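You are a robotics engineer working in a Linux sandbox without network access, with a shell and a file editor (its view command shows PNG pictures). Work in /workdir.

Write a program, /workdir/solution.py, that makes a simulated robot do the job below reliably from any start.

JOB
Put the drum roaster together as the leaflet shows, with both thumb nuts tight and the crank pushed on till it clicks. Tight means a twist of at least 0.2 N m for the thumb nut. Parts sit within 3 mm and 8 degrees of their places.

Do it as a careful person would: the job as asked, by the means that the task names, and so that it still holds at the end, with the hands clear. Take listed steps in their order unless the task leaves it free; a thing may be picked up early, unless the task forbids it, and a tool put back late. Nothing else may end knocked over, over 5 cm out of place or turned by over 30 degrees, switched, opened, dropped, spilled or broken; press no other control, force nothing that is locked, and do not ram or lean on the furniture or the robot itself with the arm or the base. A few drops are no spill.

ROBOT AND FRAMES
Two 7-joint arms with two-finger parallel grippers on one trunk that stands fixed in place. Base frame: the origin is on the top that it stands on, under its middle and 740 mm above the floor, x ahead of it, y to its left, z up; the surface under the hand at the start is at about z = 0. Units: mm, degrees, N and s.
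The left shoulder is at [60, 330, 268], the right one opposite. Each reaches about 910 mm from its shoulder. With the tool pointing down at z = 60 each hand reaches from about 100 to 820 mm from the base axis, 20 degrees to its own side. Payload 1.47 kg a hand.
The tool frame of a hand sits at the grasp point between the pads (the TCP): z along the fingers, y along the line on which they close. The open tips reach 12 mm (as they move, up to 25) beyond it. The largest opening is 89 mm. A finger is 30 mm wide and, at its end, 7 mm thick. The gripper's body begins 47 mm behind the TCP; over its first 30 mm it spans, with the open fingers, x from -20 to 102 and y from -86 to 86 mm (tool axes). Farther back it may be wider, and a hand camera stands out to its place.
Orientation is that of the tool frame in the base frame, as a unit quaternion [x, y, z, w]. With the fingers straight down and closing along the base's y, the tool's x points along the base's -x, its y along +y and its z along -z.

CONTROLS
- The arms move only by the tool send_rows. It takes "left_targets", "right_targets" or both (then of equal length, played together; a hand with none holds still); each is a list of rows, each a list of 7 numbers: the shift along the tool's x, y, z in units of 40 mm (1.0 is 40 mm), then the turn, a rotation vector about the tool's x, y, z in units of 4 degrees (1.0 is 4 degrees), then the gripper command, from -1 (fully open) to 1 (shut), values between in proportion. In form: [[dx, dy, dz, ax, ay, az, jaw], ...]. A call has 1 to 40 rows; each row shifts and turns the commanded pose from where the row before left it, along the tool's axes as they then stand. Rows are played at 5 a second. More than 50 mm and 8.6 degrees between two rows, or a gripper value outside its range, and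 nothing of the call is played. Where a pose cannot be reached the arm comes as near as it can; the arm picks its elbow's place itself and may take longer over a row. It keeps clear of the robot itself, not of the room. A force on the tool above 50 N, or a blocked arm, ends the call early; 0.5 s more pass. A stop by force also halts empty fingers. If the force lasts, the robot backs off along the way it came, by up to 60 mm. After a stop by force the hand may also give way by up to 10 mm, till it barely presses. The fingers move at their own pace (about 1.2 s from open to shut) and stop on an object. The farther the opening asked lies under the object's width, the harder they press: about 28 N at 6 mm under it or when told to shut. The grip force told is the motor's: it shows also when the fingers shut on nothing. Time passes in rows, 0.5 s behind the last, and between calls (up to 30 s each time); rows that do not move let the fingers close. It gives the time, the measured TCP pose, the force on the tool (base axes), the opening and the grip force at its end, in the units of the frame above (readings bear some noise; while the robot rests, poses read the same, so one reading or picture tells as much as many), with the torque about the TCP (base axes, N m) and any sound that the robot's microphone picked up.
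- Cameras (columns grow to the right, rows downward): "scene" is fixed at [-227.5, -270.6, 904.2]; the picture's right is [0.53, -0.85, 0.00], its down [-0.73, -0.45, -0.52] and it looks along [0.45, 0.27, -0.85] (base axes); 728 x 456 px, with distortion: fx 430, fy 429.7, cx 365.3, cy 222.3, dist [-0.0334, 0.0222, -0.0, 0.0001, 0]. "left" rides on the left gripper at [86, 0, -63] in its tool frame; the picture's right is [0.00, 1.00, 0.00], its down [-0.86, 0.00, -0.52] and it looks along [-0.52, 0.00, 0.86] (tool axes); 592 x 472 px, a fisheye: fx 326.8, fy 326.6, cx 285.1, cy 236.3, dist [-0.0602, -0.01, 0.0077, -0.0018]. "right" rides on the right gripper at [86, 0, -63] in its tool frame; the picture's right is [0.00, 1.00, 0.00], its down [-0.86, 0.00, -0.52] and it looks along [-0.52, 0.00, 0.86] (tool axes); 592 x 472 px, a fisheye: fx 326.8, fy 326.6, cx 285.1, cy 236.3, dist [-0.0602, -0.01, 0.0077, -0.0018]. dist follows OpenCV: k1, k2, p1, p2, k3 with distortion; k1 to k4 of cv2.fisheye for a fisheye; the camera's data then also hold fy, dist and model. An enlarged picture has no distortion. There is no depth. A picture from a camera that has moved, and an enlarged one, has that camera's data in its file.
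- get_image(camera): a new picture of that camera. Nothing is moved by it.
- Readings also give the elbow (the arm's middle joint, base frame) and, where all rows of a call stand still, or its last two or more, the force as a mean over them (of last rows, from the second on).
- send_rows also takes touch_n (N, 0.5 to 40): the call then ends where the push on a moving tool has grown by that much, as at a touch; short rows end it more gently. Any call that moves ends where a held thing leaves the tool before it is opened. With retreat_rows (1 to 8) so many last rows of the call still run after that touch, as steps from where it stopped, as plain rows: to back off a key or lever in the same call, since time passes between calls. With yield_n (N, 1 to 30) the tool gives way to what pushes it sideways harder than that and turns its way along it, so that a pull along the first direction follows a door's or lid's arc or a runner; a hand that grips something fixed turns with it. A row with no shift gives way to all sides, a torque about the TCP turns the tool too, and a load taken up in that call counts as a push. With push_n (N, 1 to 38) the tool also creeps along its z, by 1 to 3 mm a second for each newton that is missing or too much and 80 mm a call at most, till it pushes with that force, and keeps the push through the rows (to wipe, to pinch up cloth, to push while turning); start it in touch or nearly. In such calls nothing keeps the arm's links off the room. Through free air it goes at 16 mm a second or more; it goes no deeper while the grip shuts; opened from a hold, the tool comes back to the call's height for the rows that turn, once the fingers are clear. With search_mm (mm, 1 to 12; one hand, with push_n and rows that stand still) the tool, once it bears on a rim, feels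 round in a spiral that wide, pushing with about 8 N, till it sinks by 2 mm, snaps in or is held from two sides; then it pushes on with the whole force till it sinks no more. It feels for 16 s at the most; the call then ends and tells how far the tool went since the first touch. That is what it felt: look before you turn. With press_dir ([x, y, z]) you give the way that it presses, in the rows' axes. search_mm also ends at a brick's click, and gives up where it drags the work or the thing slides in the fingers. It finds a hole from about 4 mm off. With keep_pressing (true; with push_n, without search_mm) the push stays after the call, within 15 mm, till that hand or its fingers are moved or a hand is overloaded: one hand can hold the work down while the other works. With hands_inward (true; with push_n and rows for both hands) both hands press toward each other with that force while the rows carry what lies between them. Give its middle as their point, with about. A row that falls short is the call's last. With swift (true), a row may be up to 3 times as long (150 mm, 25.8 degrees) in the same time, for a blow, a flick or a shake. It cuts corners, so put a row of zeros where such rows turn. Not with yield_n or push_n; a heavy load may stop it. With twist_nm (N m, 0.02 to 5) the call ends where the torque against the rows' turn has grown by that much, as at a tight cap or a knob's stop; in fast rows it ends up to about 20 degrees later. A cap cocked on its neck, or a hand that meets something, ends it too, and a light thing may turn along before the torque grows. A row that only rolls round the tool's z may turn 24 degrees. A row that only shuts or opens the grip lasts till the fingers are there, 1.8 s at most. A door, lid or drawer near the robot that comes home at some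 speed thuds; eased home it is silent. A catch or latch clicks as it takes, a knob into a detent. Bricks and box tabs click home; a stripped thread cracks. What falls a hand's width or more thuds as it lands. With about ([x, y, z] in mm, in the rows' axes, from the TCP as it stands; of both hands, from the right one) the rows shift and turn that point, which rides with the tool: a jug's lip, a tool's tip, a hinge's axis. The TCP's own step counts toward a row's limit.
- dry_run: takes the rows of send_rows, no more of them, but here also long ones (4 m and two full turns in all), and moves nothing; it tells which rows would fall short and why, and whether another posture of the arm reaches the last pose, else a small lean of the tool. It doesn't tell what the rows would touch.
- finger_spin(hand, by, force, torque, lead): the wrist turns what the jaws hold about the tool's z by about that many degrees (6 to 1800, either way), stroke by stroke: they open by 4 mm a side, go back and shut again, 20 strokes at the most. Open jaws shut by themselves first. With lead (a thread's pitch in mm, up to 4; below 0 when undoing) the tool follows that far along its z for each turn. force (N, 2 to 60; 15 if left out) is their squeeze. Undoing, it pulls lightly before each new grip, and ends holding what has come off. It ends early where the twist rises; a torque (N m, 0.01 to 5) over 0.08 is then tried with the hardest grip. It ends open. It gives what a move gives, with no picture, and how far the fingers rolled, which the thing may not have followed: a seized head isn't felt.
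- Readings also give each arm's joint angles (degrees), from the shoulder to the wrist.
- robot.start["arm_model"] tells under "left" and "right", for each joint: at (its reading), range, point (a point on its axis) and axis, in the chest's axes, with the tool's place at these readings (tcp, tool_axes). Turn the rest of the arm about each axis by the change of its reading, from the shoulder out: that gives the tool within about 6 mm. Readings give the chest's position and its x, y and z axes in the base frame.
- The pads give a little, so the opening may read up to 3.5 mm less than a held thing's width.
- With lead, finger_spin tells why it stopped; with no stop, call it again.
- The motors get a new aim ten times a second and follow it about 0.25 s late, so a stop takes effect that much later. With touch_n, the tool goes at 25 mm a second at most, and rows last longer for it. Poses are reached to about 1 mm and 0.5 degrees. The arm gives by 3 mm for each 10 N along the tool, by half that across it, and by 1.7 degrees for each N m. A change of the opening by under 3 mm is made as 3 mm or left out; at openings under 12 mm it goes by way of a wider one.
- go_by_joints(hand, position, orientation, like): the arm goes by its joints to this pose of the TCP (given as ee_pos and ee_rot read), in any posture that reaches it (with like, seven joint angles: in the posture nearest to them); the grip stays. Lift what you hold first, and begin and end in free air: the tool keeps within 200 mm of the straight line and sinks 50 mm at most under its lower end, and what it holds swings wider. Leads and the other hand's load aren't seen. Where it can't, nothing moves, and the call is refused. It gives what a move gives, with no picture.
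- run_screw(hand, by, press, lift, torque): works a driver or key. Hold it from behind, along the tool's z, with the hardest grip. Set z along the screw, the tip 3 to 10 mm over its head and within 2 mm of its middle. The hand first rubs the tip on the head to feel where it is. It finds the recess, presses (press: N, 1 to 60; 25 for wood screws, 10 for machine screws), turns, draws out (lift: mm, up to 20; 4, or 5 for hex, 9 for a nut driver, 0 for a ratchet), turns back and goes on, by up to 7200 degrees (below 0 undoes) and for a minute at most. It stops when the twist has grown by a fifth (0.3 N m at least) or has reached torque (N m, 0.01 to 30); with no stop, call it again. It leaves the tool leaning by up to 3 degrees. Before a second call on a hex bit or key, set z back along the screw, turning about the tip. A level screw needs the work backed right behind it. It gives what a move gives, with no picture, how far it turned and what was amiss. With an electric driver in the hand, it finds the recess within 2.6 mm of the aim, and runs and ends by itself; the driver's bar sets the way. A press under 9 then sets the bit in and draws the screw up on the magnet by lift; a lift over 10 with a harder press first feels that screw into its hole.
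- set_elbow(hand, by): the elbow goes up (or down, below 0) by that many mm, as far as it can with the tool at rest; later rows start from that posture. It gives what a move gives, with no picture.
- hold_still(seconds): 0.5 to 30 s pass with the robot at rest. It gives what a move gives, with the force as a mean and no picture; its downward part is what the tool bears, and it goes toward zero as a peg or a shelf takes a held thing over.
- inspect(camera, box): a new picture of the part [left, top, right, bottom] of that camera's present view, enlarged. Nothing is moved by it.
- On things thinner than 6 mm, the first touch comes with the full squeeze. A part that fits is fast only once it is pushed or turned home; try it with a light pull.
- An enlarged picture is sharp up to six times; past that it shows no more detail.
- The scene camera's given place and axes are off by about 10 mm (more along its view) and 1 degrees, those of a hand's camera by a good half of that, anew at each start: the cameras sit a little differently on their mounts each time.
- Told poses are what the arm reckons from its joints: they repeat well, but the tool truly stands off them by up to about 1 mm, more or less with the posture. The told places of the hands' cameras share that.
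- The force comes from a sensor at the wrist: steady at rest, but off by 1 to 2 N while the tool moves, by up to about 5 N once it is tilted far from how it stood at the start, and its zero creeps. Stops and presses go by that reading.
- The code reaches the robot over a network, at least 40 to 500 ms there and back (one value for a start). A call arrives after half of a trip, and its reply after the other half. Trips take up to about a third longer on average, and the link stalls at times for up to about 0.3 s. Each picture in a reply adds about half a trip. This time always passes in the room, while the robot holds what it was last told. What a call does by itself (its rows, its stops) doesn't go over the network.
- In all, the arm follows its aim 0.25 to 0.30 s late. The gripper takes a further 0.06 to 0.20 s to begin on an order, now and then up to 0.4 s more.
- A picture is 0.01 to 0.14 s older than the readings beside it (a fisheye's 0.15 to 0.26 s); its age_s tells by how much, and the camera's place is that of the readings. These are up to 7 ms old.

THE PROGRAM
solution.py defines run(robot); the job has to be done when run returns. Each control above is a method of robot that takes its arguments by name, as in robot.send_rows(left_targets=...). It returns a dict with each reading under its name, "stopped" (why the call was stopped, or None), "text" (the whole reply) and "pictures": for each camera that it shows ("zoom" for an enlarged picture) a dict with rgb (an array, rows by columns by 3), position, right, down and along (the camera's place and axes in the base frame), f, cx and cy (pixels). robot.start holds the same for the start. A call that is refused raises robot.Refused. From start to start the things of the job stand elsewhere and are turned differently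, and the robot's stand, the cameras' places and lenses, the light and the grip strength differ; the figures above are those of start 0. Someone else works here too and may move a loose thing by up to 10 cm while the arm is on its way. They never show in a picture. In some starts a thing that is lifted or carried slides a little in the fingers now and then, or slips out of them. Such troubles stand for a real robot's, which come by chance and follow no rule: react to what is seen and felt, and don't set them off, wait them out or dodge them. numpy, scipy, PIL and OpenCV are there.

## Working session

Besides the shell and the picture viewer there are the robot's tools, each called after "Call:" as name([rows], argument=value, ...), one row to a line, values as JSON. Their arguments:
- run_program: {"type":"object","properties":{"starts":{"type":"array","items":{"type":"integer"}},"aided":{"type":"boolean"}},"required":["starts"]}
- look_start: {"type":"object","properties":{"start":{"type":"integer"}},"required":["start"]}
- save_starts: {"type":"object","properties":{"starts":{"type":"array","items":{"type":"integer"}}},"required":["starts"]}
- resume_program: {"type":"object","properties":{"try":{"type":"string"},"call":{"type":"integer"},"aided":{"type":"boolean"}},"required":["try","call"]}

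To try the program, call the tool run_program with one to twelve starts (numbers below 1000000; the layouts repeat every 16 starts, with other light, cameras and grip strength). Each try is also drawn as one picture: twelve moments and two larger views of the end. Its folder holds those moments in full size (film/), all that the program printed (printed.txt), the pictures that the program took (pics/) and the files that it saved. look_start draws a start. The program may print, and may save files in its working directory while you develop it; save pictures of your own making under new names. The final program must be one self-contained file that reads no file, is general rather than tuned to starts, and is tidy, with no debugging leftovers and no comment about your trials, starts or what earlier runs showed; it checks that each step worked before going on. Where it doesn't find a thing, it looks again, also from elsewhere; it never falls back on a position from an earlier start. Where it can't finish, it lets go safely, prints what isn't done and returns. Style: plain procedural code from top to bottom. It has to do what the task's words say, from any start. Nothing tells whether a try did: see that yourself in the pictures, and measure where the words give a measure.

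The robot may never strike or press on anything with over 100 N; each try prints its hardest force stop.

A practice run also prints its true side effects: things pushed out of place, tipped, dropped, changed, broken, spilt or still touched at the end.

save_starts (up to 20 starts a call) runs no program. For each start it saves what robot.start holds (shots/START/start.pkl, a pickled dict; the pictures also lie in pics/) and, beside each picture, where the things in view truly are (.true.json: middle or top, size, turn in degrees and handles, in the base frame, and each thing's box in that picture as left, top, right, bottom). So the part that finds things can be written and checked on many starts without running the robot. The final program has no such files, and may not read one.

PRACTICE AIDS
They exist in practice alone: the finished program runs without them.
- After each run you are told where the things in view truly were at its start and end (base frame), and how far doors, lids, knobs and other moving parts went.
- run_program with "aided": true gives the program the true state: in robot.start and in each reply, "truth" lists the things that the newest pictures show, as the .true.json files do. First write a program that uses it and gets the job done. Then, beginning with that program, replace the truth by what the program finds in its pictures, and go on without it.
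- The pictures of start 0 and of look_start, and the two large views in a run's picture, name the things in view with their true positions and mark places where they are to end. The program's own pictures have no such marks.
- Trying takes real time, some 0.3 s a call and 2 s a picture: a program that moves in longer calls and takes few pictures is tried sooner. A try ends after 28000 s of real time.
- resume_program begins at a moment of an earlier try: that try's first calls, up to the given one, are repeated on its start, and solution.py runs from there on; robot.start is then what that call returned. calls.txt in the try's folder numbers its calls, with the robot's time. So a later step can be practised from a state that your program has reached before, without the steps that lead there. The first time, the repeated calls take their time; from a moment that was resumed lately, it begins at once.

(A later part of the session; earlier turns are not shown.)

```bash
cd /workdir && cat src/f_handling.py
```

```text
# ---------------------------------------------------------------- choosing grasps
# A hold is a spot between the fingertips in the part's frame, the hand's yaws there and the part's width.
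# A grasp is the tool's pose in the part's frame, that width, and the part's axis that is to point up afterwards.

ALL_ROUND = np.arange(0, 360, 20)
SYMMETRY = {"pan": (0, 180), "cap": (0, 180), "burner": ALL_ROUND, "ring": ALL_ROUND, "nut": ALL_ROUND}
ROLLS = {"drum": (0, 15, -15, 30, -30), "burner": (0, 15, -15), "ring": (0, 15, -15)}
FITTING_HOLDS = {
    "pan": [((0, 0, 3.3), (90,), 50)],
    "burner": [((0, 0, 12), (90,), 42)],
    "ring": [((0, 0, 3.5), (90,), 34.8)],
    "screen": [((0, 11.7, 70), (0, 180), 2.6)],
    "drum": [((69, 0, -5.5), (180,), 22), ((-69, 0, -5.5), (0,), 22)],
    "cap": [((0, 0, 2.5), (180,), 54)],
    "nut": [((0, 0, 3.5), (90,), 25)],
    "crank": [((23.5, 0, -8.5), (0, 180), 22)],
}
OTHER_HOLDS = {
    "pan": [((x, 0, 3), (0, 180), 58) for x in (0, 25)] + [((53.8, 0, 5), (90, 270), 2.4)],
    "burner": [((0, 0, 22), (90,), 42)],
    "ring": [((0, 0, 11), (90,), 34.8)],
    "screen": [((x, 11.7, 70), (0, 180), 2.6) for x in (-35, 35)]
              + [((x, -8, 70), (90, 270), 2.6) for x in (-60.7, 60.7)],
    "drum": [],
    "cap": [((0, 0, 2.5), (90,), 16), ((0, 14, 8), (90, 270), 16)],
    "nut": [((0, 0, 6), (90,), 25)],
    "crank": [((30, 54, -8.5), (0, 180), 21), ((10.5, 0, -8.5), (90, 270), 21), ((30, 54, -8.5), (90, 270), 58)],
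}
TOPPLED_HOLDS = {  # a point between the fingers, the part's axis along which they close, and its width there
    "pan": [((x, 0, 9), 1, 58) for x in (-30, 30)] + [((x, 0, 21.5), 0, 2.4) for x in (-53.6, 53.6)],
    "burner": [((0, 0, 17), 1, 42), ((0, 0, 20.5), 2, 41)],
    "ring": [((0, 0, 9), 1, 34.8), ((0, 0, 9), 2, 18)],
    "screen": [((x, -9, 70), 0, 2.6) for x in (-60.5, 60.5)],
    "cap": [((0, 0, 7), 1, 54)] + [((0, y, 7), axis, width) for y in (-16, 16) for axis, width in ((0, 16), (2, 14))],
    "nut": [((0, 0, 9), 1, 25), ((0, 0, 7), 2, 14)],
    "crank": [((35, 54, 0), 1, 21)],
}
HOVER, PLAY = 70.0, 12.0


def toppled(thing):
    """The crank can be fitted from either of its flat sides; the other parts have to be upright."""
    side = upward(thing)[2]
    return side == 0 or side < 0 and thing["kind"] != "crank"


def upright_grasps(thing, holds, lean):
    """Grasps of an upright part, with the low corner of the fingertips close to each hold's spot."""
    up, corner = upward(thing), 12 * np.clip(lean / 30, -1, 1)
    lift = (15 - abs(corner)) * np.sin(np.radians(abs(lean)))
    return [(np.diag([1, 1, up[2], 1]) @ raised(downward(spot, yaw, lean), lift) @ frame((corner, 0, -tip_depth(width)))
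             @ np.diag([1, up[2], 1, 1]), width, up) for spot, yaws, width in holds for yaw in yaws]


def toppled_grasps(thing, lean, turning):
    """Grasps of a toppled part. For turning it by a quarter, the fingertips stay off the bench before and after."""
    kind, up, grasps = thing["kind"], upward(thing), []
    cos, sin = np.cos(np.radians(lean)), np.sin(np.radians(abs(lean)))
    for (point, axis, width), sign in itertools.product(TOPPLED_HOLDS[kind], (1, -1)):
        aside = sign * np.cross(AXES[axis], up)
        if aside.any() and (aside[2] > up[2] or not turning):
            plane = np.c_[up, aside]
            floors = ((SHAPES[kind]["edges"][:, :3] - point) @ plane).min(0) + (1.5, -1.5 if turning else -99)
            tip = point + plane @ np.maximum((-8 * cos, -8 * sin), floors + (15 * sin, 15 * cos))
            x, z = np.copysign(1, lean) * plane @ (sin, -cos), plane @ (-cos, -sin)
            tool = np.r_[np.c_[x, np.cross(z, x), z, tip - tip_depth(width) * z], [(0, 0, 0, 1)]]
            grasps.append((tool, width, aside if turning else up))
    return grasps


def load_of(plan):
    return plan["thing"]["kind"], plan["grip"]


def graspable(kind, tool, width):
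    """Whether the open fingers pass a part, and their pads get hold of more than its very edge."""
    part, hand = {"kind": kind, "pose": inverse(tool)}, hand_shape(round(width + PLAY))
    points, tips = points_of(part), hand["skin"][hand["skin"][:, 2] > 10]
    touched = points[(abs(points[:, 0]) < 15) & (abs(abs(points[:, 1]) - width / 2) < 0.8)]
    return (distances(hand["solids"], points).min() > 0.8 and not hidden(solids_of(part), tips, -1e5 * AXES[2]).any()
            and (len(touched) == 0 or touched[:, 2].min() < tip_depth(width) - 3.5))


def way_out(plan, tool, scene):
    """The room for lifting a grasped part, and the sidestep that it needs first where something overhangs it."""
    def room(aside, back):
        return hand_clearance(shifted(tool, aside) @ frame((0, 0, -back)), plan["width"], scene, load_of(plan))

    ways, allowance = [], 4 - min(room((0, 0, 0), 0), 0)
    for length, turn in [(0, 0), *itertools.product((7, 16), range(0, 360, 45))]:
        aside = transform(frame(rz=turn), (length, 0, 0))
        if not length or ways[0][0] < 3 and room(aside + (0, 0, 3), 0) > 0:
            ways.append((min(room(aside, back) for back in (HOVER / 3, HOVER / 1.5, HOVER)) + allowance, aside))
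    return max(ways, key=lambda way: min(way[0], 6))


def pick_clearance(plan, pose, scene):
    """How much room there is to come down on a part at a pose, and to lift it."""
    hand, opening = plan["hand"], plan["width"] + PLAY
    poses = [pose @ inverse(plan["grip"]) @ frame((0, 0, -back)) for back in np.linspace(HOVER, 0, 4)]
    least = hand_clearance(poses[-1], opening, scene)
    if least > 0:
        least = line_clearance(hand, poses, opening, scene)
    if least > 0:
        room, aside = way_out(plan, poses[-1], scene)
        least = min(least, room, 3 if aside.any() else room)
    return least


def alike_poses(thing):
    """The poses in which a part looks the same as it does, each with the angle by which that slants the hand."""
    kind, pose = thing["kind"], thing["pose"]
    if kind != "drum" and upward(thing)[2]:
        return [(pose @ frame(rz=spin), 0) for spin in SYMMETRY.get(kind, (0,))]
    return [(pose @ (frame(rx=roll) if kind == "drum" else frame(rz=roll)), abs(roll))
            for roll in ROLLS.get(kind, (0,))]


def by_merit(plans, bonus=0):
    return sorted((plan | {"merit": plan["merit"] + bonus} for plan in plans), key=lambda plan: -plan["merit"])


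def failures(hand, tool):
    return sum(tried_hand == hand and max(gap(tried, tool)) < 12 for tried_hand, tried in state["tried"])


def plans_for(thing, grasps, seat=None):
    """The ways to pick a part up, roomiest first. With a seat, only those in which the hand can reach that too."""
    plans = []
    for hand in HANDS:
        scene = surroundings(hand, thing, parked=True)
        for tool, width, up in grasps:
            if seat is None and not graspable(thing["kind"], tool, width):
                continue
            if seat is not None and any(posture(hand, raised(seat @ tool, z)) is None for z in (0, 100)):
                continue
            for origin, slant in alike_poses(thing):
                plan = {"thing": thing, "hand": hand, "grip": inverse(tool), "tool": tool, "width": width, "up": up,
                        "origin": origin}
                room = pick_clearance(plan, origin, scene)
                if room > 0.4:
                    joints = posture(hand, origin @ tool)
                    strain = 99 if joints is None else abs(joints[3] - 135) / 15 + max(0, abs(joints[6]) - 110) / 20
                    risk = 5 * (room < 2) + slant / 3 + 8 * failures(hand, origin @ tool)
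                    plans.append(plan | {"merit": min(room, 15) - strain - risk})
    return by_merit(plans)


def useful_plans(thing, seat):
    """The ways to pick a part up that suit its seat or, if it has toppled, that turn it."""
    if toppled(thing):
        return by_merit(plans_for(thing, toppled_grasps(thing, 60, True) + toppled_grasps(thing, -30, True)), 3)
    seat = seat @ frame(rx=90 - 90 * upward(thing)[2])
    grasps = upright_grasps(thing, FITTING_HOLDS[thing["kind"]], 0)
    return [plan | {"seat": seat} for plan in plans_for(thing, grasps, state["stand"]["pose"] @ seat)]


def any_plans(thing, enough):
    """Ways to pick a part up in any hold, with the hand leaning and off the middle no more than it must."""
    choices, plans = [None] if toppled(thing) else [FITTING_HOLDS[thing["kind"]], OTHER_HOLDS[thing["kind"]]], []
    for shift, lean, holds in itertools.product((0, 10, -10), (0, 15, -15, 25, -25, 35, -35, 45, -45, 55), choices):
        if not any(plan["merit"] > enough - abs(shift) / 2 for plan in plans):
            grasps = toppled_grasps(thing, lean, False) if toppled(thing) else upright_grasps(thing, holds, lean)
            grasps = [(shifted(tool, shift * np.cross(tool[:3, 1], up)), width, up) for tool, width, up in grasps]
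            plans += by_merit(plans_for(thing, grasps), -abs(lean) / 8 - abs(shift) / 5 - choices.index(holds))
    return by_merit(plans)


def open_poses(plan, up):
    """Poses on the bench for a part with the given axis up, with plenty of room around them, nearest first."""
    thing, shoulder = plan["thing"], state["arms"][plan["hand"]]["shoulder"]
    tilted = plan["origin"][:3, :3] @ up
    turn = np.cross(tilted, AXES[2]) * angle_between(tilted, AXES[2]) / max(np.hypot(*tilted[:2]), 1e-9)
    lying = thing | {"pose": grounded(thing["kind"], twist(np.r_[0, 0, 0, turn]) @ plan["origin"])}
    middle = middle_of(lying) * (1, 1, 0)
    size = np.linalg.norm((points_of(lying) - middle) * (1, 1, 0.5 * toppled(lying)), axis=1).max()
    places = level_grid((110, *kit_area()[1:]), 3, 24).reshape(-1, 3)
    solids = [solid for o in state["things"] if o is not thing for solid in solids_of(o)]
    cells = (places[:, :2] - ROOM[::2]).T / 10
    bare = map_coordinates(10 * distance_transform_edt(state["heights"] == 0), cells, order=1)
    room = np.min([distances(solids, places), distances(solids, places + (0, 0, 50)), bare - 40], 0)
    places = places[(room > size + 25) & (abs(np.linalg.norm((places - shoulder)[:, :2], axis=1) - 425) < 175)]
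    places = sorted(places, key=lambda place: np.linalg.norm(place - plan["origin"][:3, 3]))
    return [frame((*place[:2], 0), rz=turn) @ shifted(lying["pose"], -middle)
            for place in places[:30] + places[30::6] for turn in (0, 45, -45, 90, -90, 135, -135, 180)]


def better_place(plan, seat):
    """A pose on the bench where a held part can be put down and then taken in a useful way; None if there is none."""
    thing = plan["thing"]
    pose, present = thing["pose"], state["things"]
    scene, places = surroundings(plan["hand"], thing, parked=True), open_poses(plan, plan["up"])
    state["things"] = present + [{"kind": kind, "pose": seat_of(kind)} for kind in ("screen", "drum") if loose(kind)]
    try:
        for place in places:
            thing["pose"] = place
            roomy = pick_clearance(plan, raised(place, 3), scene) > 11
            if roomy and any(later["merit"] > 8 for later in useful_plans(thing, seat)):
                return place
    finally:
        thing["pose"], state["things"] = pose, present
    return None


def first_workable(plans, seat):
    """The first plan that leads to the seat or to a better place on the bench; None if there is none."""
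    for plan in plans:
        if "seat" in plan:
            return plan
        place = better_place(plan, seat)
        if place is not None:
            return plan | {"place": place}
    return None


def top_spots(thing):
    """A few level spots on top of a part, spread all over it."""
    points = points_of(thing)
    (x0, y0, _), (x1, y1, top) = points.min(0), points.max(0)
    spots = level_grid((x0 - 3, x1 + 4, y0 - 3, y1 + 4), 0, 2)
    for level in np.arange(top % 1 + 0.6, top):
        inside = distances(solids_of(thing), (spots * (1, 1, 0) + (0, 0, level)).reshape(-1, 3)) < 0
        spots[inside.reshape(spots.shape[:2]), 2] = level
    spots = spots[(spots[..., 2] > 0) & (cv2.morphologyEx(spots[..., 2], cv2.MORPH_GRADIENT, np.ones((3, 3))) < 1.5)]
    chosen = list(np.linalg.norm(spots - middle_of(thing) - (0, 0, 100), axis=1).argsort()[:1])
    while chosen and cdist(spots, spots[chosen]).min(1).max() > 8 + 2 * len(chosen):
        chosen.append(cdist(spots, spots[chosen]).min(1).argmax())
    return spots[chosen]


def slides(thing, scene):
    """The level shifts that take a part into the open without a collision, each with the room that it gains."""
    def depth(shift):
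        moved = thing | {"pose": shifted(thing["pose"], shift + (0, 0, 1.5))}
        return min(0, distances(scene["solids"], points_of(moved)).min(),
                   distances(solids_of(moved), scene["points"]).min())

    def openness(shift):
        column = middle_of(thing) + shift + [(0, 0, z) for z in (0, 40, 90)]
        return np.minimum(distances(scene["solids"], column), clutter_gaps(column)).clip(0, 80).mean()

    shifts = [transform(frame(rz=turn), (length, 0, 0)) for length in (30, 60, 100) for turn in range(0, 360, 15)]
    return [(shift, openness(shift) - openness(0 * shift)) for shift in shifts
            if all(depth(share * shift) > depth(0 * shift) - 1.5 for share in np.linspace(0, 1, 15))]


def drag_plans(thing, target=None):
    """Ways to slide a part under the tips of the shut fingers: by its middle to a target, or else out of a nook."""
    plans, spots, back = [], top_spots(thing)[:None if target is None else 1], frame((0, 0, -HOVER))
    slants = [(lean, 0) for lean in (0, 15, -15, 30, -30, 45, 60)] + list(itertools.product((-20, 5, 30), (-38, 38)))
    for hand in HANDS:
        scene = surroundings(hand, thing, parked=True)
        shifts = slides(thing, scene) if target is None else [((target - thing["pose"][:3, 3]) * (1, 1, 0), 80)]
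        for spot, yaw, (lean, roll) in itertools.product(spots, ALL_ROUND, slants):
            low_corner = np.sign([lean, -roll]) * (15, 7)
            tool = downward(spot, yaw, lean) @ frame(rx=roll) @ frame((*low_corner, -tip_depth(0)))
            if (distances(solids_at(hand_shape(0), raised(tool, 2)), points_of(thing)).min() < 0
                    or hand_clearance(tool, 0, scene) < 2 or line_clearance(hand, [tool @ back, tool], 0, scene) < 2):
                continue
            for shift, gain in sorted(shifts, key=lambda slide: -slide[1]):
                way = [shifted(tool, share * shift) for share in np.linspace(0, 1, 6)]
                if gain > 8 and all(hand_clearance(pose, 0, scene) > 2 for pose in way[:0:-1]):
                    room = line_clearance(hand, [tool @ back, *way, way[-1] @ back], 0, scene)
                    if room > 2:
                        merit = min(room, 8) + gain / 8 - np.hypot(lean, roll) / 15 - 8 * failures(hand, tool)
                        plans.append({"thing": thing, "hand": hand, "press": tool, "slide": shift, "merit": merit})
                        break
    return by_merit(plans)


def choose_plan(things, seat):
    """A useful way to pick one of the parts up, or else one to move it to a better place first."""
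    useful = by_merit([plan for thing in things for plan in useful_plans(thing, seat)[:5]])
    plan, is_drum = first_workable([plan for plan in useful if plan["merit"] > 0], seat), things[0]["kind"] == "drum"
    if plan is None:
        moves = by_merit([plan for thing in things for plan in any_plans(thing, 9)[:6]], -30 if is_drum else -2)
        plan = first_workable(by_merit([plan for plan in useful if plan["merit"] <= 0] + moves), seat)
    may_roll = things[0]["kind"] in ROLLS and not upward(things[0])[2]
    if not is_drum and (plan is None or plan["merit"] < -14 and not may_roll):
        plan = (by_merit([drag for thing in things for drag in drag_plans(thing)]) + [plan])[0]
    if plan is None:
        forget(things[0])
        raise Trouble(f"there is no room to grasp the {things[0]['kind']}")
    return plan


# ---------------------------------------------------------------- picking up and putting down

def blockers_for(thing):
    return [solid for o in state["things"] if o is not thing and gap(o["pose"], thing["pose"])[0] < 350
            for solid in solids_of(o)]


def sight(hand, thing, slack):
    """Measure closely where a part stands, within slack mm of where it was."""
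    view = close_view(hand, points_of(thing), slack + 6)
    pose, support = on_bench(thing, [view], slack, blockers_for(thing))
    print("  sight", thing["kind"], untwist(inverse(thing["pose"]) @ pose).round(2), round(support, 2))  # dev
    if support < 0.38:
        raise Trouble(f"the {thing['kind']} is not where it was")
    thing["pose"] = pose


def take_hold(plan):
    hand, thing, width = plan["hand"], plan["thing"], plan["width"]

    def tool(back):
        return thing["pose"] @ plan["tool"] @ frame((0, 0, -back))

    state["tried"].append((hand, tool(0)))
    park(other(hand))
    approach(hand, tool(HOVER), width + PLAY)
    state["plan"] = plan
    for back, slack in ((25, 9), (0, 3)):
        sight(hand, thing, slack)
        if feel(hand, tool(back), 6, 5) or gap(tool_pose(hand), tool(back))[0] > 3:
            raise Trouble(f"the fingers did not get to the {thing['kind']}")
    if thing["kind"] == "drum":
        glide(hand, tool(0) @ frame((-4, 0, 0)), 1.5)  # up to its end face, so that the fingers pass the post's pins
    set_opening(hand, 0)
    if not max(width - 3.5, 0.5) < opening_of(hand) < width + 2:
        raise Trouble(f"the {thing['kind']} was not grasped properly")
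    grip = inverse(plan["tool"])
    plan.update(held=True, grip=shifted(grip, (inverse(tool_pose(hand)) @ thing["pose"] - grip)[:3, 3] * (1, 0, 1)))


def pick_up(plan):
    hand, plan["thing"]["pose"] = plan["hand"], plan["origin"]
    take_hold(plan)
    plan["origin"], aside = plan["thing"]["pose"], way_out(plan, tool_pose(hand), surroundings(hand, plan["thing"]))[1]
    start = shifted(tool_pose(hand), aside)
    glide(hand, raised(start, 3 if aside.any() else 8), 4)
    glide(hand, start @ frame((0, 0, -HOVER)), 15)
    check_grip(plan)


def holding(plan):
    return plan.get("held") and opening_of(plan["hand"]) > plan["width"] / 4


def measure_grip(plan, view=None):
    """Measure how the part sits in the hand, where it may have slid. Tells whether it was seen there."""
    hand, thing = plan["hand"], plan["thing"]
    kind, tool = thing["kind"], tool_pose(hand)
    thing["pose"] = tool @ plan["grip"]
    views, blockers = [view or close_view(hand, points_of(thing), 16)], blockers_for(thing)
    pads = tool @ frame((0, 0, tip_depth(plan["width"]) - 6), rx=90)
    pose, support = fit(kind, thing["pose"], views, (0.7, 0.5, 0.5, 0.5, 1, 1.5), (2, 1.2, 0.8, 0.5), blockers, pads)
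    for shift, turn, enough in ((4.5, 9, 0.8), (12, 24, 0.8), (24, 96, 0.35)):
        if support < enough:
            shifts = span(shift, 1.5), span(shift, 1.5), [0]
            slid = match(kind, thing["pose"], views, shifts, span(turn, 3), blockers, pads)
            slid, slid_support = fit(kind, slid, views, (2, 2, 0.5, 0.5, 1, 3), (2, 1.2, 0.8, 0.5), blockers, pads)
            met = [evidence_for(kind, *guess, views, blockers) for guess in ((pose, support), (slid, slid_support))]
            if slid_support > support + 0.08 and met[1] > met[0]:
                pose, support = slid, slid_support
    print("  grip", kind, untwist(inverse(pads) @ pose @ inverse(thing["pose"]) @ pads).round(2), round(support, 2))  # dev
    if support > 0.35:
        thing["pose"], plan["grip"] = pose, inverse(tool) @ pose
    return support > 0.35


def check_grip(plan, view=None):
    kind = plan["thing"]["kind"]
    if not holding(plan) or not measure_grip(plan, view):
        raise Trouble(f"the {kind} has slipped")
    if max(gap(inverse(plan["grip"]), plan["tool"])) > (7 if kind == "drum" else 12):
        raise Trouble(f"the {kind} has slid too far in the fingers")


def let_go(plan, back):
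    hand, plan["held"] = plan["hand"], False
    set_opening(hand, opening_of(hand) + 5)
    glide(hand, tool_pose(hand) @ frame((0, 0, -back)), 15)


def carry(plan, goal):
    """Bring a held part to a tool pose. The drum stays above that, high enough to clear the stand if it swings down."""
    hand, thing, load = plan["hand"], plan["thing"], load_of(plan)

    def high_above(pose):
        tops = [raised(pose, z - pose[2, 3]) for z in (350, 320, 290)]
        return next((top for top in tops if route(hand, top, load, thing)), pose)

    if thing["kind"] == "drum":
        travel(hand, high_above(tool_pose(hand)), load, thing)
        goal = high_above(goal)
    travel(hand, goal, load, thing)


def setting_tool(plan, place):
    """The tool pose for putting a part down. One that has swung too far to be held level comes down on its edge."""
    tool, swing = place @ inverse(plan["grip"]), untwist(plan["grip"] @ plan["tool"])[4]
    foot = frame(place[:3, 3] * (1, 1, 0))
    tip = foot @ twist(np.r_[0, 0, 0, tool[:3, 1] * (swing - np.clip(swing, -45, 45))]) @ inverse(foot)
    points = points_of(plan["thing"] | {"pose": place})
    return raised(tip @ tool, points[:, 2].min() - transform(tip, points)[:, 2].min())


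def put_down(plan, place):
    hand, thing = plan["hand"], plan["thing"]
    carry(plan, raised(setting_tool(plan, place), 3) @ frame((0, 0, -HOVER)))
    measure_grip(plan)
    tool = setting_tool(plan, place)
    if not feel(hand, raised(tool, 6), 6, 5):
        feel(hand, raised(tool, -16), 3, 1)
    if not holding(plan):
        raise Trouble(f"the {thing['kind']} has slipped")
    thing["pose"] = place
    let_go(plan, HOVER)
    sight(hand, thing, 6)
    map_clutter([])
    state["plan"] = None


def set_aside(plan):
    """Put a held part back where it came from, or else on an open place. Tells whether it stands there."""
    places = open_poses(plan, upward({"pose": plan["origin"]}))
    return any(holding(plan) and attempt(put_down, plan, place) for place in [plan["origin"]] + places[::19])


def drag(plan, stirring=0):
    """Slide a part under the fingertips and then, to work it into a recess, round a shrinking spiral of a radius."""
    hand, thing, tool = plan["hand"], plan["thing"], plan["press"]
    state["tried"].append((hand, tool))
    park(other(hand))
    approach(hand, tool @ frame((0, 0, -HOVER)), 0)
    state["plan"] = plan
    touched = feel(hand, raised(tool, 4), 5, 5) or feel(hand, raised(tool, -8), 2.5, 1)
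    if not touched or gap(tool_pose(hand), tool)[0] > 8:
        raise Trouble(f"the fingers did not get to the {thing['kind']}")
    rows = rows_to(hand, shifted(tool_pose(hand), plan["slide"]), 3)
    if stirring:
        spiral = [transform(frame(rz=24 * i), (stirring * min(i / 3, 1, 3 - i / 15), 0, 0)) for i in range(46)]
        rows += [np.r_[step @ tool[:3, :3] / 40, rows[0][3:]].tolist() for step in np.diff(spiral, axis=0)]
    send(hand, rows, push_n=4, press_dir=(-tool[2, :3]).tolist())
    thing["pose"] = shifted(thing["pose"], plan["slide"])
    glide(hand, raised(tool_pose(hand), 6), 3)
    back_off(hand)
    state["plan"] = None


def back_off(hand):
    """Open the fingers a little and draw the hand back till it is clear, as far as the arm has room."""
    set_opening(hand, opening_of(hand) + 5)
    scene, opening = surroundings(hand), opening_of(hand)
    for _ in range(4):
        tool, here = tool_pose(hand), joints_of(hand)
        goal = tool @ frame((0, 0, -40))
        there = solve(hand, goal, here)
        if there is None or tool[2, 3] > 130 and hand_clearance(tool, opening, scene) > 15:
            break
        if arm_clearance(hand, there, opening, scene) < min(0, arm_clearance(hand, here, opening, scene)) - 4:
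            break
        glide(hand, goal, 15)
```

```bash
cd /workdir && cat src/g_job.py; cat ev.sh ok.py chk.py
```

```text
# ---------------------------------------------------------------- the assembly

AXIS = POST_TOP + 0.5
STEPS = [  # the part, its seat on the stand, how far from that it starts to engage, and from how high it comes
    ("pan", frame(), 7, 150),
    ("burner", frame((0, 0, 3)), 7, 140),
    ("ring", frame((0, 0, 36)), 10, 115),
    ("screen", frame((0, 43.3, 0)), 16, 90),
    ("drum", frame((0, 0, AXIS)), 16, 90),
    ("cap", frame((-POST_X, 0, POST_TOP), rz=180), 28.5, 70),
    ("cap", frame((POST_X, 0, POST_TOP)), 28.5, 70),
    ("nut", frame((-POST_X, PIN_Y, POST_TOP + 14), rz=-90), 14.5, 60),
    ("nut", frame((POST_X, PIN_Y, POST_TOP + 14), rz=90), 14.5, 60),
    ("crank", frame((101, 0, AXIS)), 18, 50),
]
SEATED_FORMS = {"crank": "hub"}  # the crank's arm swings down once it is let go
SETBACKS, VAIN_SEARCHES = 20, 3


def steps_left():
    return STEPS[sum("seated" in thing for thing in state["things"]):]


def seat_of(kind):
    return state["stand"]["pose"] @ next(step[1] for step in STEPS if step[0] == kind)


def seat_tool(plan, seat, offset):
    return state["stand"]["pose"] @ frame(offset) @ seat @ inverse(plan["grip"])


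def offset_from(plan, seat):
    return (inverse(state["stand"]["pose"]) @ tool_pose(plan["hand"]) @ plan["grip"] - seat)[:3, 3]


def along_stand(hand, offset):
    return shifted(tool_pose(hand), state["stand"]["pose"][:3, :3] @ offset)


def leeway(kind):
    """How far off its place a part may seem to be. Less for those whose seats let them rest just a little off."""
    return 2.3 if kind in ("pan", "screen") else 3.5


def line_up(plan, seat, offset):
    """Bring the held part to an offset from its seat, and measure it and the stand in one picture."""
    hand, thing, stand = plan["hand"], plan["thing"], state["stand"]
    if gap(tool_pose(hand), seat_tool(plan, seat, offset))[0] > 3:
        glide(hand, seat_tool(plan, seat, offset), 15)
    thing["pose"] = tool_pose(hand) @ plan["grip"]
    view = close_view(hand, np.r_[points_of(thing), points_of(thing | {"pose": stand["pose"] @ seat})], 25)
    check_grip(plan, view)
    pose, support = fit("stand", stand[hand], [view], (0.7, 0.7, 0.5, 0.01, 0.01, 0.1), (2, 1.2, 0.8, 0.5),
                        blockers_for(stand), stand[hand] @ frame(seat[:3, 3]))
    print("  stand", untwist(inverse(stand[hand]) @ pose).round(2), round(support, 2))  # dev
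    stand["pose"] = pose if support > 0.3 else stand[hand]


def slide_in(plan, seat, entry, way=AXES[2], stop=0.0, gently=False):
    """Feel the held part onto its seat against the given way, till it is at most stop mm short of it.

    Where it catches, the hand feels round for the opening or, if it has to be gentle, steps aside.
    """
    hand, kind = plan["hand"], plan["thing"]["kind"]

    def short():
        return offset_from(plan, seat) @ way - stop

    for _ in range(3):
        line_up(plan, seat, way * (entry + 14))
        settle(hand, seat_tool(plan, seat, way * (entry + 3)))
        before, unloaded = [np.inf], reading(hand, "wrist_force")
        for force, step in [(3, 1)] * 5 if gently else [(6, 2)] + [(12, 1)] * 8:
            before.append(short())
            feel(hand, along_stand(hand, -way * (short() + 4)), force, step)
            print("  felt", offset_from(plan, seat))  # dev
            arrived, stuck = short() < 2, short() > before[-2] - 1.5
            if arrived or stuck:
                measure_grip(plan)
            if arrived or short() < 2:
                break
            if gently:
                push = (reading(hand, "wrist_force") - unloaded)[:2]
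                glide(hand, shifted(tool_pose(hand), (*push / max(1, np.linalg.norm(push)), 2)), 2)
            elif stuck:
                press = tool_pose(hand)[:3, :3].T @ state["stand"]["pose"][:3, :3] @ -way
                send(hand, still_rows(hand, 3), push_n=10, search_mm=3, press_dir=press.tolist())
                relax(hand)
                print("  searched", offset_from(plan, seat))  # dev
        print("  seated", offset_from(plan, seat))  # dev
        aside = np.linalg.norm(np.cross(offset_from(plan, seat), way))
        if short() < 2.5 and aside < leeway(kind) and holding(plan):
            return
        glide(hand, along_stand(hand, way * (entry + 14 - stop - short())), 4)
    raise Trouble(f"the {kind} does not go onto its seat")


def stand_screen(plan, seat, entry):
    """Nothing can catch the screen near the bottom of its slots, so a touch there means that it stands."""
    slide_in(plan, seat, entry, stop=3)


def lay_drum(plan, seat, entry):
    """The hubs go down between the posts till the fingertips, which reach just under the axis, meet a post."""
    under_axis = tip_depth(plan["width"]) - inverse(plan["grip"])[2, 3]
    slide_in(plan, seat, entry, stop=max(0, under_axis), gently=True)


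def screw_on(plan, seat, entry):
    hand = plan["hand"]
    if offset_from(plan, seat)[2] > 8:
        slide_in(plan, seat, entry, stop=6.5)
    height = offset_from(plan, seat) * AXES[2]
    plan.update(held=False, grip=inverse(plan["tool"]))
    if max(gap(tool_pose(hand), seat_tool(plan, seat, height))) > 1.8:
        set_opening(hand, plan["width"] + PLAY)
        settle(hand, seat_tool(plan, seat, height))
    for _ in range(6):
        stopped = note(state["robot"].finger_spin(hand=hand, by=1800, lead=1.0, torque=0.24))["stopped"]
        print("  spun", offset_from(plan, seat))  # dev
        if stopped and "torque" not in stopped:
            raise Trouble(f"the nut could not be run down: {stopped}")
        if stopped and offset_from(plan, seat)[2] < 3:
            note(state["robot"].finger_spin(hand=hand, by=90, lead=1.0, torque=0.4))
            return
    raise Trouble("the nut does not come tight")


def push_on(plan, seat, entry):
    hand, state["sounds"] = plan["hand"], ""
    if offset_from(plan, seat)[0] > 8:
        slide_in(plan, seat, entry, AXES[0], stop=2.5)
    for force in (22, 32, 40, 40):
        if not clicked():
            feel(hand, along_stand(hand, (-15, 0, 0)), force, 0.7)
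            print("  pushed", offset_from(plan, seat))  # dev
    relax(hand)
    if not clicked():
        glide(hand, along_stand(hand, (entry + 18, 0, 0)), 3)
        raise Trouble("the crank does not click")


def clicked():
    return "snap" in state["sounds"] or "click" in state["sounds"]


def in_place(plan, pose):
    distance, angle = gap(state["stand"]["pose"] @ plan["seat"], pose)
    return distance < leeway(plan["thing"]["kind"]) and angle < 6


def finish(plan):
    """Bring a held part home, let it go, and check that it sits in its place."""
    (kind, _, entry, height), thing = steps_left()[0], plan["thing"]
    bring_home = {"screen": stand_screen, "drum": lay_drum, "nut": screw_on, "crank": push_on}.get(kind, slide_in)
    bring_home(plan, plan["seat"], entry)
    thing.update(kind=SEATED_FORMS.get(kind, kind), pose=state["stand"]["pose"] @ plan["seat"])
    plan["home"] = True
    let_go(plan, height)
    views, blockers = [close_view(plan["hand"], points_of(thing))], blockers_for(thing)
    pose = match(thing["kind"], thing["pose"], views, (span(9, 1.5), [0], [0]), [0], blockers)
    pose, support = fit(thing["kind"], pose, views, (1.5, 1.5, 1.5, 2, 2, 2), blockers=blockers)
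    print("  inspect", kind, untwist(inverse(thing["pose"]) @ pose).round(2), round(support, 2))  # dev
    if support < 0.4 or not in_place(plan, pose):
        raise Trouble(f"the {kind} does not sit in its place")
    thing["seated"], state["plan"] = True, None


def fetch(kind, seat):
    """Pick a part up in the way that its seat needs, after moving or turning it where that is necessary."""
    for _ in range(8):
        if not loose(kind):
            search_for(kind)
        in_the_way = [thing for thing in loose(kind) if gap(thing["pose"], state["stand"]["pose"] @ seat)[0] < 50]
        plan = choose_plan(in_the_way or loose(kind), seat)
        print("PLAN", kind, plan["hand"], plan.get("width"), round(plan["merit"]), "place" in plan and (plan["place"][:3, 3], plan["up"]), plan.get("slide"))  # dev
        unsure = toppled(plan["thing"]) or "slide" in plan
        if "slide" in plan:
            drag(plan)
        else:
            pick_up(plan)
            if "seat" in plan:
                return plan
            put_down(plan, plan["place"])
        if unsure:
            forget(plan["thing"])
            if not examine(kind, middle_of(plan["thing"])):
                search_for(kind)
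        snapshot()  # dev
    raise Trouble(f"the {kind} cannot be taken in the way that its seat needs")


def free_hemmed_in():
    """Move the small parts that the screen and the drum, once they are on the stand, would put out of reach."""
    for thing in loose("cap") + loose("nut") + loose("crank"):
        present, seat = state["things"], inverse(state["stand"]["pose"]) @ seat_of(thing["kind"])
        state["things"] = [o | {"pose": seat_of(o["kind"])} if o["kind"] in ("screen", "drum") else o for o in present]
        later = max([plan["merit"] for plan in any_plans(thing, 0)], default=-99)
        state["things"] = present
        plan = first_workable(any_plans(thing, 9)[:6], seat) if later <= 0 else None
        print("later", thing["kind"], round(later), plan and round(plan["merit"]))  # dev
        if plan and plan["merit"] > later + 2:
            pick_up(plan)
            put_down(plan, plan["place"])


def nudge_home(pan, seat):
    """Slide a pan that has fallen onto the stand's rails into its seat. Tells whether it sits there."""
    for _ in range(2):
        perched = not toppled(pan) and gap(pan["pose"], seat_of("pan"))[0] < 50
        plans = drag_plans(pan, seat_of("pan")[:3, 3]) if perched else []
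        if not plans:
            break
        drag(plans[0], stirring=4)
        plan = plans[0] | {"seat": seat}
        if not found_on_seat(plan):
            forget(pan)
            break
        if in_place(plan, pan["pose"]):
            pan["seated"] = True
            return True
    return False


def next_step():
    kind, seat, entry, height = steps_left()[0]
    if any(nudge_home(pan, seat) for pan in loose("pan")):
        return
    if kind == "screen":
        free_hemmed_in()
    plan = fetch(kind, seat)
    above = (entry + 14) * (kind == "crank"), 0, height
    state["stand"]["pose"] = state["stand"][plan["hand"]]
    carry(plan, seat_tool(plan, plan["seat"], above))
    if kind == "drum":
        check_grip(plan)
    line_up(plan, plan["seat"], above)
    finish(plan)


def lined_up(plan, pose):
    """Whether a part at a pose is on its straight way into the seat."""
    error = untwist(inverse(state["stand"]["pose"] @ plan["seat"]) @ pose)
    sideways = error[1:3] if steps_left()[0][0] == "crank" else error[:2]
    return np.linalg.norm(sideways) < 3.5 and np.linalg.norm(error[3:]) < 13


def found_on_seat(plan):
    """Look from two sides whether a part that is no longer held is on its seat, be it home, half way or askew."""
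    (kind, _, entry, _), thing = steps_left()[0], plan["thing"]
    seated = {"kind": SEATED_FORMS.get(kind, kind), "pose": state["stand"]["pose"] @ plan["seat"]}
    if np.linalg.norm((seated["pose"] - thing["pose"])[:2, 3]) > 40:
        return False
    views, blockers = views_of(middle_of(seated), 240, points_of(seated), (5, 20, 35)), blockers_for(thing)
    shifts = [span(9 if kind == "screen" else 3, 1.5), span(3, 1.5), span(3, 1.5)]
    shifts[0 if kind == "crank" else 2] = np.arange(0, entry + 4, 1.5)
    pose = match(seated["kind"], seated["pose"], views, shifts, [0], blockers)
    pose, support = fit(seated["kind"], pose, views, (2, 2, 2, 4, 4, 3), blockers=blockers)
    found = support > 0.45 and lined_up(plan, pose)
    print("on seat", kind, untwist(inverse(seated["pose"]) @ pose).round(2), round(support, 2))  # dev
    if not found and kind != "crank":
        pose, evidence = recognise_perched(seated, entry + 8, views, blockers)
        print("askew on seat", kind, untwist(inverse(seated["pose"]) @ pose).round(), round(evidence))  # dev
        found = evidence > 45
    if found:
        thing.update(seated, pose=pose)
    return found


def release(plan):
    """Put down what is still in the hand, and draw the hand back. Tells whether the part's place is known."""
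    hand, thing = plan["hand"], plan["thing"]
    send(hand, still_rows(hand, 5))
    if holding(plan) and set_aside(plan):
        return True
    if holding(plan):
        attempt(feel, hand, raised(tool_pose(hand), -tool_pose(hand)[2, 3]), 4)
    if plan.get("held"):
        thing["pose"], plan["held"] = tool_pose(hand) @ plan["grip"], False
    attempt(back_off, hand)
    return False


def recover(plan):
    """After trouble with a part: free the hand and find the part again. If it is on its seat, go on from there."""
    kind, thing, state["plan"] = steps_left()[0][0], plan["thing"], None
    if release(plan):
        return
    if "seat" not in plan or not found_on_seat(plan):
        forget(thing)
        search_for(kind if "seat" in plan else thing["kind"])
    elif in_place(plan, thing["pose"]) and (plan.get("home") or kind not in ("nut", "crank")):
        thing["seated"] = True
    elif lined_up(plan, thing["pose"]) and kind != "pan":
        state["plan"] = plan
        take_hold(plan)
        finish(plan)


def run(robot):
    setbacks = 0 if attempt(begin, robot) else SETBACKS
    while steps_left() and setbacks < SETBACKS and state["vain searches"] < VAIN_SEARCHES:
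        snapshot()  # dev
        setbacks += not (attempt(recover, state["plan"]) if state["plan"] else attempt(next_step))
    if state["plan"]:
        attempt(release, state["plan"])
    for hand in HANDS:
        attempt(park, hand)
    if steps_left():
        print("Not done:", ", ".join(step[0] for step in steps_left()))
#!/bin/bash
# notable events of a run
for d in runs/$1_start${2:-*}/; do echo "== $d inspected $(grep -c ' inspect ' $d/log.txt)"; grep -E "Trouble|DROP|GIVEUP|refused|Error|examine|on seat|Not done|crack" $d/log.txt | sed -E 's/  +/ /g; s/Trouble: //; s/the (left|right) hand (did not get through|was stopped): stopped.*left the tool.*/SLIP \2/; s/(found no way there).*/\1/' | cut -c1-${W:-110} | head -${N:-30}; done
# end state of each start of a run, judged from the logs
import sys,glob,re
for d in sorted(glob.glob(f'runs/{sys.argv[1]}_start*/')):
    t=open(d+'log.txt').read()
    print(d[5:-1],'NOT DONE' if 'Not done' in t else 'CRASH' if 'Traceback' in t else 'done','lifts',t.count('PLAN'),'troubles',t.count('Trouble'),'leant',re.findall(r'leant on.*?N',t)[:2],'snap',t.count('heard: snap'))
# offsets of the parts from their places, from the last truth in the dev pictures
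import sys,glob,pickle,numpy as np
for d in sorted(glob.glob(f'runs/{sys.argv[1]}_start*/')):
    try: D=pickle.load(open(d+'pics.pkl','rb'))
    except Exception: continue
    last={}
    for v in D['views']:
        for t in v['truth'] or []:
            if t['name']=='bearing cap' and t['centre'][2]==132: last['cap%d'%(t['centre'][1]>last['chaff pan'][1])]=np.array(t['centre'])
            else: last[t['name']]=np.array(t['centre'])
    if 'cap0' not in last or 'cap1' not in last: print(d,'no caps'); continue
    o=(last['cap0']+last['cap1'])[:2]/2; x=(last['cap0']-last['cap1'])[:2]; x/=np.linalg.norm(x); M=np.array([x,[-x[1],x[0]]])
    print(d[5:-1],*[f"{k.split()[-1]} {(M@(last[k][:2]-o)-n).round(1).tolist()}" for k,n in (('chaff pan',0),('spirit burner',0),('flame ring',0),('wind screen',(0,43.5)),('roasting drum',(8,0)))])
```

Call:
run_program(starts=[78,83,84,85,86], aided=true)

```text
start 78: the program ran to its end; ended at 1201 s after 446 calls; force stops 0; side effects: none; picture: runs/041_start78/film.png
truly, at the start (base frame, mm): chaff pan middle [124.0, 46.0, 9.0], turned 37.0 degrees; spirit burner middle [426.0, 320.0, 21.0], turned -5.0 degrees; flame ring middle [203.0, -117.0, 9.0], turned 148.0 degrees; wind screen middle [221.0, 432.0, 48.0], turned 86.0 degrees; roasting drum middle [359.0, -75.0, 52.0], turned -77.0 degrees; bearing cap middle [302.0, 420.0, 7.0], turned -34.0 degrees; bearing cap middle [180.0, 222.0, 7.0], turned -114.0 degrees; thumb nut middle [261.0, 263.0, 7.0], turned -132.0 degrees; thumb nut middle [434.0, 185.0, 7.0], turned -15.0 degrees; roaster crank middle [110.0, -146.0, 11.0], turned -45.0 degrees; drum rest middle [351.0, -77.0, 6.0], turned -77.0 degrees; leaflet middle [590.0, 135.0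, 133.0], turned -84.0 degrees
truly, at the end (base frame, mm): chaff pan middle [319.0, 134.0, 15.0], turned 94.0 degrees; spirit burner middle [318.0, 134.0, 30.0], turned -31.0 degrees; flame ring middle [318.0, 134.0, 51.0], turned 101.0 degrees; wind screen middle [362.0, 137.0, 54.0], turned -87.0 degrees; roasting drum middle [319.0, 127.0, 125.0], turned 4.0 degrees; bearing cap middle [314.0, 220.0, 132.0], turned 94.0 degrees; bearing cap middle [325.0, 49.0, 132.0], turned -86.0 degrees; thumb nut middle [342.0, 51.0, 146.0], turned 45.0 degrees; thumb nut middle [331.0, 220.0, 146.0], turned 45.0 degrees; roaster crank middle [324.0, 5.0, 98.0], turned -176.0 degrees; burr spindle middle [355.0, 728.0, 67.0], turned -86.0 degrees; mill crank middle [314.0, 620.0, 15.0], turned 4.0 degrees; wooden crank grip middle [192.0, 612.0, 19.0], turned -86.0 degrees; drilled block middle [355.0, 728.0, 10.0], turned -86.0 degrees; grounds drawer middle [212.0, 709.0, 22.0], turned -86.0 degrees; drum rest middle [350.0, -77.0, 6.0], turned -77.0 degrees

start 83: the program ran to its end; ended at 1111 s after 490 calls; force stops 0; side effects: none; picture: runs/041_start83/film.png
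truly, at the start (base frame, mm): chaff pan middle [164.0, -11.0, 9.0], turned 74.0 degrees; spirit burner middle [301.0, 232.0, 21.0], turned -113.0 degrees; flame ring middle [427.0, -126.0, 9.0], turned -92.0 degrees; wind screen middle [435.0, 189.0, 48.0], turned -46.0 degrees; roasting drum middle [300.0, -244.0, 52.0], turned -95.0 degrees; bearing cap middle [450.0, -11.0, 7.0], turned -24.0 degrees; bearing cap middle [194.0, 166.0, 7.0], turned -29.0 degrees; thumb nut middle [138.0, -233.0, 7.0], turned 85.0 degrees; thumb nut middle [241.0, -15.0, 7.0], turned 108.0 degrees; roaster crank middle [161.0, -400.0, 11.0], turned 51.0 degrees; drum rest middle [292.0, -243.0, 6.0], turned -95.0 degrees; leaflet middle [591.0, -87.0, 133.0], turned -96.0 degrees
truly, at the end (base frame, mm): chaff pan middle [327.0, -59.0, 15.0], turned -94.0 degrees; spirit burner middle [327.0, -58.0, 30.0], turned -168.0 degrees; flame ring middle [328.0, -58.0, 51.0], turned -86.0 degrees; wind screen middle [370.0, -63.0, 54.0], turned -94.0 degrees; roasting drum middle [326.0, -67.0, 125.0], turned -4.0 degrees; bearing cap middle [320.0, -144.0, 132.0], turned 86.0 degrees; bearing cap middle [334.0, 26.0, 132.0], turned -94.0 degrees; thumb nut middle [351.0, 24.0, 146.0], turned 94.0 degrees; thumb nut middle [338.0, -145.0, 146.0], turned 115.0 degrees; roaster crank middle [316.0, -188.0, 98.0], turned 174.0 degrees; burr spindle middle [446.0, 523.0, 67.0], turned -94.0 degrees; grounds drawer middle [302.0, 524.0, 22.0], turned -94.0 degrees; drilled block middle [446.0, 524.0, 10.0], turned -94.0 degrees; wooden crank grip middle [269.0, 432.0, 19.0], turned -94.0 degrees; mill crank middle [390.0, 422.0, 15.0], turned -4.0 degrees; ring burr middle [303.0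, 825.0, 13.0], turned -94.0 degrees

start 84: the program ran to its end; ended at 1761 s after 740 calls; force stops 0; side effects: none; picture: runs/041_start84/film.png
truly, at the start (base frame, mm): chaff pan middle [157.0, 159.0, 9.0], turned -65.0 degrees; spirit burner middle [232.0, -60.0, 21.0], turned -119.0 degrees; flame ring middle [101.0, -227.0, 9.0], turned -16.0 degrees; wind screen middle [419.0, 192.0, 48.0], turned 56.0 degrees; roasting drum middle [305.0, -311.0, 52.0], turned -97.0 degrees; bearing cap middle [141.0, -20.0, 7.0], turned -36.0 degrees; bearing cap middle [322.0, 35.0, 7.0], turned 162.0 degrees; thumb nut middle [186.0, -214.0, 7.0], turned -136.0 degrees; thumb nut middle [163.0, -98.0, 7.0], turned -21.0 degrees; leaflet middle [573.0, -134.0, 133.0], turned -100.0 degrees; drum rest middle [297.0, -310.0, 6.0], turned -97.0 degrees
truly, at the end (base frame, mm): chaff pan middle [314.0, -121.0, 15.0], turned 83.0 degrees; spirit burner middle [314.0, -122.0, 30.0], turned 64.0 degrees; flame ring middle [314.0, -122.0, 51.0], turned -97.0 degrees; wind screen middle [358.0, -127.0, 54.0], turned -97.0 degrees; roasting drum middle [313.0, -128.0, 125.0], turned 173.0 degrees; bearing cap middle [324.0, -36.0, 132.0], turned 83.0 degrees; bearing cap middle [305.0, -206.0, 132.0], turned 83.0 degrees; thumb nut middle [322.0, -208.0, 146.0], turned -136.0 degrees; thumb nut middle [343.0, -39.0, 146.0], turned 164.0 degrees; roaster crank middle [296.0, -249.0, 98.0], turned 173.0 degrees; grounds drawer middle [316.0, 463.0, 22.0], turned -97.0 degrees; burr spindle middle [460.0, 456.0, 67.0], turned -97.0 degrees; ring burr middle [332.0, 763.0, 13.0], turned -97.0 degrees; drilled block middle [460.0, 456.0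, 10.0], turned -97.0 degrees; mill hopper middle [470.0, 787.0, 28.0], turned -97.0 degrees; wooden crank grip middle [279.0, 372.0, 19.0], turned -97.0 degrees

start 85: the program ran to its end; ended at 1816 s after 703 calls; force stops 0; side effects: none; picture: runs/041_start85/film.png
truly, at the start (base frame, mm): chaff pan middle [173.0, -83.0, 9.0], turned 29.0 degrees; spirit burner middle [170.0, 154.0, 21.0], turned 176.0 degrees; flame ring middle [201.0, -321.0, 9.0], turned -164.0 degrees; wind screen middle [246.0, 323.0, 48.0], turned 163.0 degrees; roasting drum middle [320.0, -212.0, 52.0], turned -90.0 degrees; bearing cap middle [332.0, 166.0, 7.0], turned -176.0 degrees; bearing cap middle [428.0, 44.0, 7.0], turned -17.0 degrees; thumb nut middle [192.0, 68.0, 7.0], turned 127.0 degrees; thumb nut middle [55.0, 153.0, 7.0], turned 55.0 degrees; roaster crank middle [405.0, -327.0, 11.0], turned -21.0 degrees; drum rest middle [312.0, -212.0, 6.0], turned -90.0 degrees; leaflet middle [571.0, -81.0, 133.0], turned -90.0 degrees
truly, at the end (base frame, mm): chaff pan middle [325.0, -12.0, 15.0], turned 90.0 degrees; spirit burner middle [325.0, -12.0, 30.0], turned -12.0 degrees; flame ring middle [326.0, -12.0, 51.0], turned -9.0 degrees; wind screen middle [369.0, -11.0, 54.0], turned -89.0 degrees; roasting drum middle [325.0, -19.0, 125.0], turned -180.0 degrees; bearing cap middle [325.0, 74.0, 132.0], turned 90.0 degrees; bearing cap middle [326.0, -97.0, 132.0], turned 90.0 degrees; thumb nut middle [343.0, 73.0, 146.0], turned 17.0 degrees; thumb nut middle [344.0, -97.0, 146.0], turned 142.0 degrees; roaster crank middle [325.0, -141.0, 98.0], turned 180.0 degrees; burr spindle middle [396.0, 579.0, 67.0], turned -90.0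 degrees; grounds drawer middle [252.0, 568.0, 22.0], turned -90.0 degrees; drilled block middle [396.0, 579.0, 10.0], turned -90.0 degrees; wooden crank grip middle [227.0, 473.0, 19.0], turned -90.0 degrees; mill crank middle [349.0, 473.0, 15.0], turned 0.0 degrees; leaflet middle [594.0, 740.0, 133.0], turned -90.0 degrees

start 86: the program ran to its end; ended at 1157 s after 488 calls; force stops 0; side effects: none; picture: runs/041_start86/film.png
truly, at the start (base frame, mm): chaff pan middle [169.0, -3.0, 9.0], turned 69.0 degrees; spirit burner middle [260.0, 270.0, 21.0], turned -179.0 degrees; flame ring middle [249.0, -455.0, 9.0], turned 132.0 degrees; wind screen middle [331.0, 101.0, 48.0], turned -179.0 degrees; roasting drum middle [390.0, -273.0, 52.0], turned -102.0 degrees; bearing cap middle [488.0, 26.0, 7.0], turned -74.0 degrees; bearing cap middle [460.0, 104.0, 7.0], turned -118.0 degrees; thumb nut middle [326.0, 169.0, 7.0], turned -68.0 degrees; thumb nut middle [199.0, -202.0, 7.0], turned -30.0 degrees; roaster crank middle [193.0, -283.0, 11.0], turned 17.0 degrees; drum rest middle [382.0, -271.0, 6.0], turned -102.0 degrees; leaflet middle [642.0, -44.0, 133.0], turned -88.0 degrees
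truly, at the end (base frame, mm): chaff pan middle [370.0, -70.0, 15.0], turned 94.0 degrees; spirit burner middle [370.0, -70.0, 30.0], turned -5.0 degrees; flame ring middle [370.0, -70.0, 51.0], turned -116.0 degrees; wind screen middle [413.0, -68.0, 54.0], turned -87.0 degrees; roasting drum middle [370.0, -78.0, 125.0], turned -177.0 degrees; bearing cap middle [375.0, -155.0, 132.0], turned -87.0 degrees; bearing cap middle [365.0, 15.0, 132.0], turned -87.0 degrees; thumb nut middle [383.0, 16.0, 146.0], turned -11.0 degrees; thumb nut middle [392.0, -154.0, 146.0], turned -151.0 degrees; roaster crank middle [374.0, -200.0, 98.0], turned -177.0 degrees; burr spindle middle [411.0, 523.0, 67.0], turned -87.0 degrees; grounds drawer middle [268.0, 505.0, 22.0], turned -87.0 degrees; drilled block middle [411.0, 523.0, 10.0], turned -87.0 degrees; leaflet middle [601.0, 694.0, 133.0], turned -87.0 degrees; wooden crank grip middle [248.0, 409.0, 19.0], turned -87.0 degrees; mill crank middle [369.0, 416.0, 15.0], turned 3.0 degrees
```

```bash
cd /workdir; python ok.py 041; python chk.py 041; ./ev.sh 041
```

```text
041_start78 done lifts 15 troubles 0 leant [] snap 1
041_start83 done lifts 15 troubles 1 leant [] snap 1
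041_start84 done lifts 24 troubles 9 leant [] snap 1
041_start85 done lifts 22 troubles 6 leant [] snap 1
041_start86 done lifts 16 troubles 2 leant [] snap 1
041_start78 pan [0.5, -0.5] burner [0.4, -1.5] ring [0.4, -1.5] screen [0.2, -0.9] drum [-0.5, -1.0]
041_start83 pan [0.0, 0.0] burner [-1.0, -0.1] ring [-1.1, 0.9] screen [0.5, -0.3] drum [0.1, -0.3]
041_start84 pan [0.1, -0.5] burner [1.0, -0.4] ring [1.0, -0.4] screen [1.1, 0.4] drum [-0.9, -0.7]
041_start85 pan [0.5, -0.5] burner [0.5, -0.5] ring [0.5, 0.5] screen [-0.2, 0.0] drum [-0.5, -0.5]
041_start86 pan [0.0, 0.0] burner [0.0, 0.0] ring [0.0, 0.0] screen [0.5, -0.5] drum [-0.0, -0.5]
== runs/041_start78/ inspected 10
== runs/041_start83/ inspected 10
[424 997] the crank is not where it was.
[441 1028] examine crank [ 178. -477. 10.] [0. 0. 1.] 4 164
== runs/041_start84/ inspected 10
[78 127] SLIP was stopped
[98 168] examine pan [314. 21. 9.] [0. 0. 1.] 1 99
[110 198] the pan is not where it was.
[131 244] examine pan [312. 21. 9.] [0. 0. 1.] 1 131
[138 267] the pan is not where it was.
[155 302] examine pan [312. 22. 8.] [0. 0. 1.] 0 114
[160 322] the pan is not where it was.
[176 357] examine pan [312. 23. 9.] [0. 0. 1.] 1 102
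[186 389] the pan is not where it was.
[206 431] examine pan [312. 23. 9.] [0. 0. 1.] 1 98
[217 466] the pan is not where it was.
[238 511] examine pan [313. 22. 9.] [0. 0. 1.] 1 107
[244 536] the pan is not where it was.
[263 577] examine pan [312. 20. 9.] [0. 0. 1.] 1 116
[273 609] the pan is not where it was.
[293 652] examine pan [312. 23. 9.] [0. 0. 1.] 1 93
[445 941] the screen does not sit in its place.
[458 962] on seat screen [ 1.68 -1.1 0.08 -0.12 -0.2 -0.06] 0.75
== runs/041_start85/ inspected 10
[78 149] SLIP was stopped
[97 194] examine pan [ 429. -211. 29.] [ 0. 0. -1.] 0 -28
[106 224] examine pan [ 339. -115. 35.] [ 0. -1. 0.] 5 78
[111 246] the pan is not where it was.
[131 292] examine pan [110. 98. 9.] [0. 0. 1.] 0 329
[166 375] the burner is not where it was.
[187 421] examine burner [241. 172. 20.] [0. 0. 1.] 0 139
[247 546] SLIP did not get through
[263 581] examine ring [ 329. -359. 9.] [0. 0. 1.] 0 102
[433 924] a part has slipped out of the left hand.
[450 964] examine cap [428. 178. 7.] [0. 0. 1.] 3 85
[498 1072] SLIP was stopped
[524 1126] examine nut [162. 135. 7.] [ 0. 0. -1.] 0 37
[550 1184] examine nut [135. 145. 12.] [1. 0. 0.] 0 122
[586 1263] examine nut [445. 241. 7.] [0. 0. 1.] 0 82
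== runs/041_start86/ inspected 10
[72 116] the pan is not where it was.
[93 159] examine pan [178. 75. 9.] [0. 0. 1.] 0 321
[129 228] SLIP was stopped
[148 261] examine burner [223. 257. 20.] [0. 0. 1.] 0 208
```

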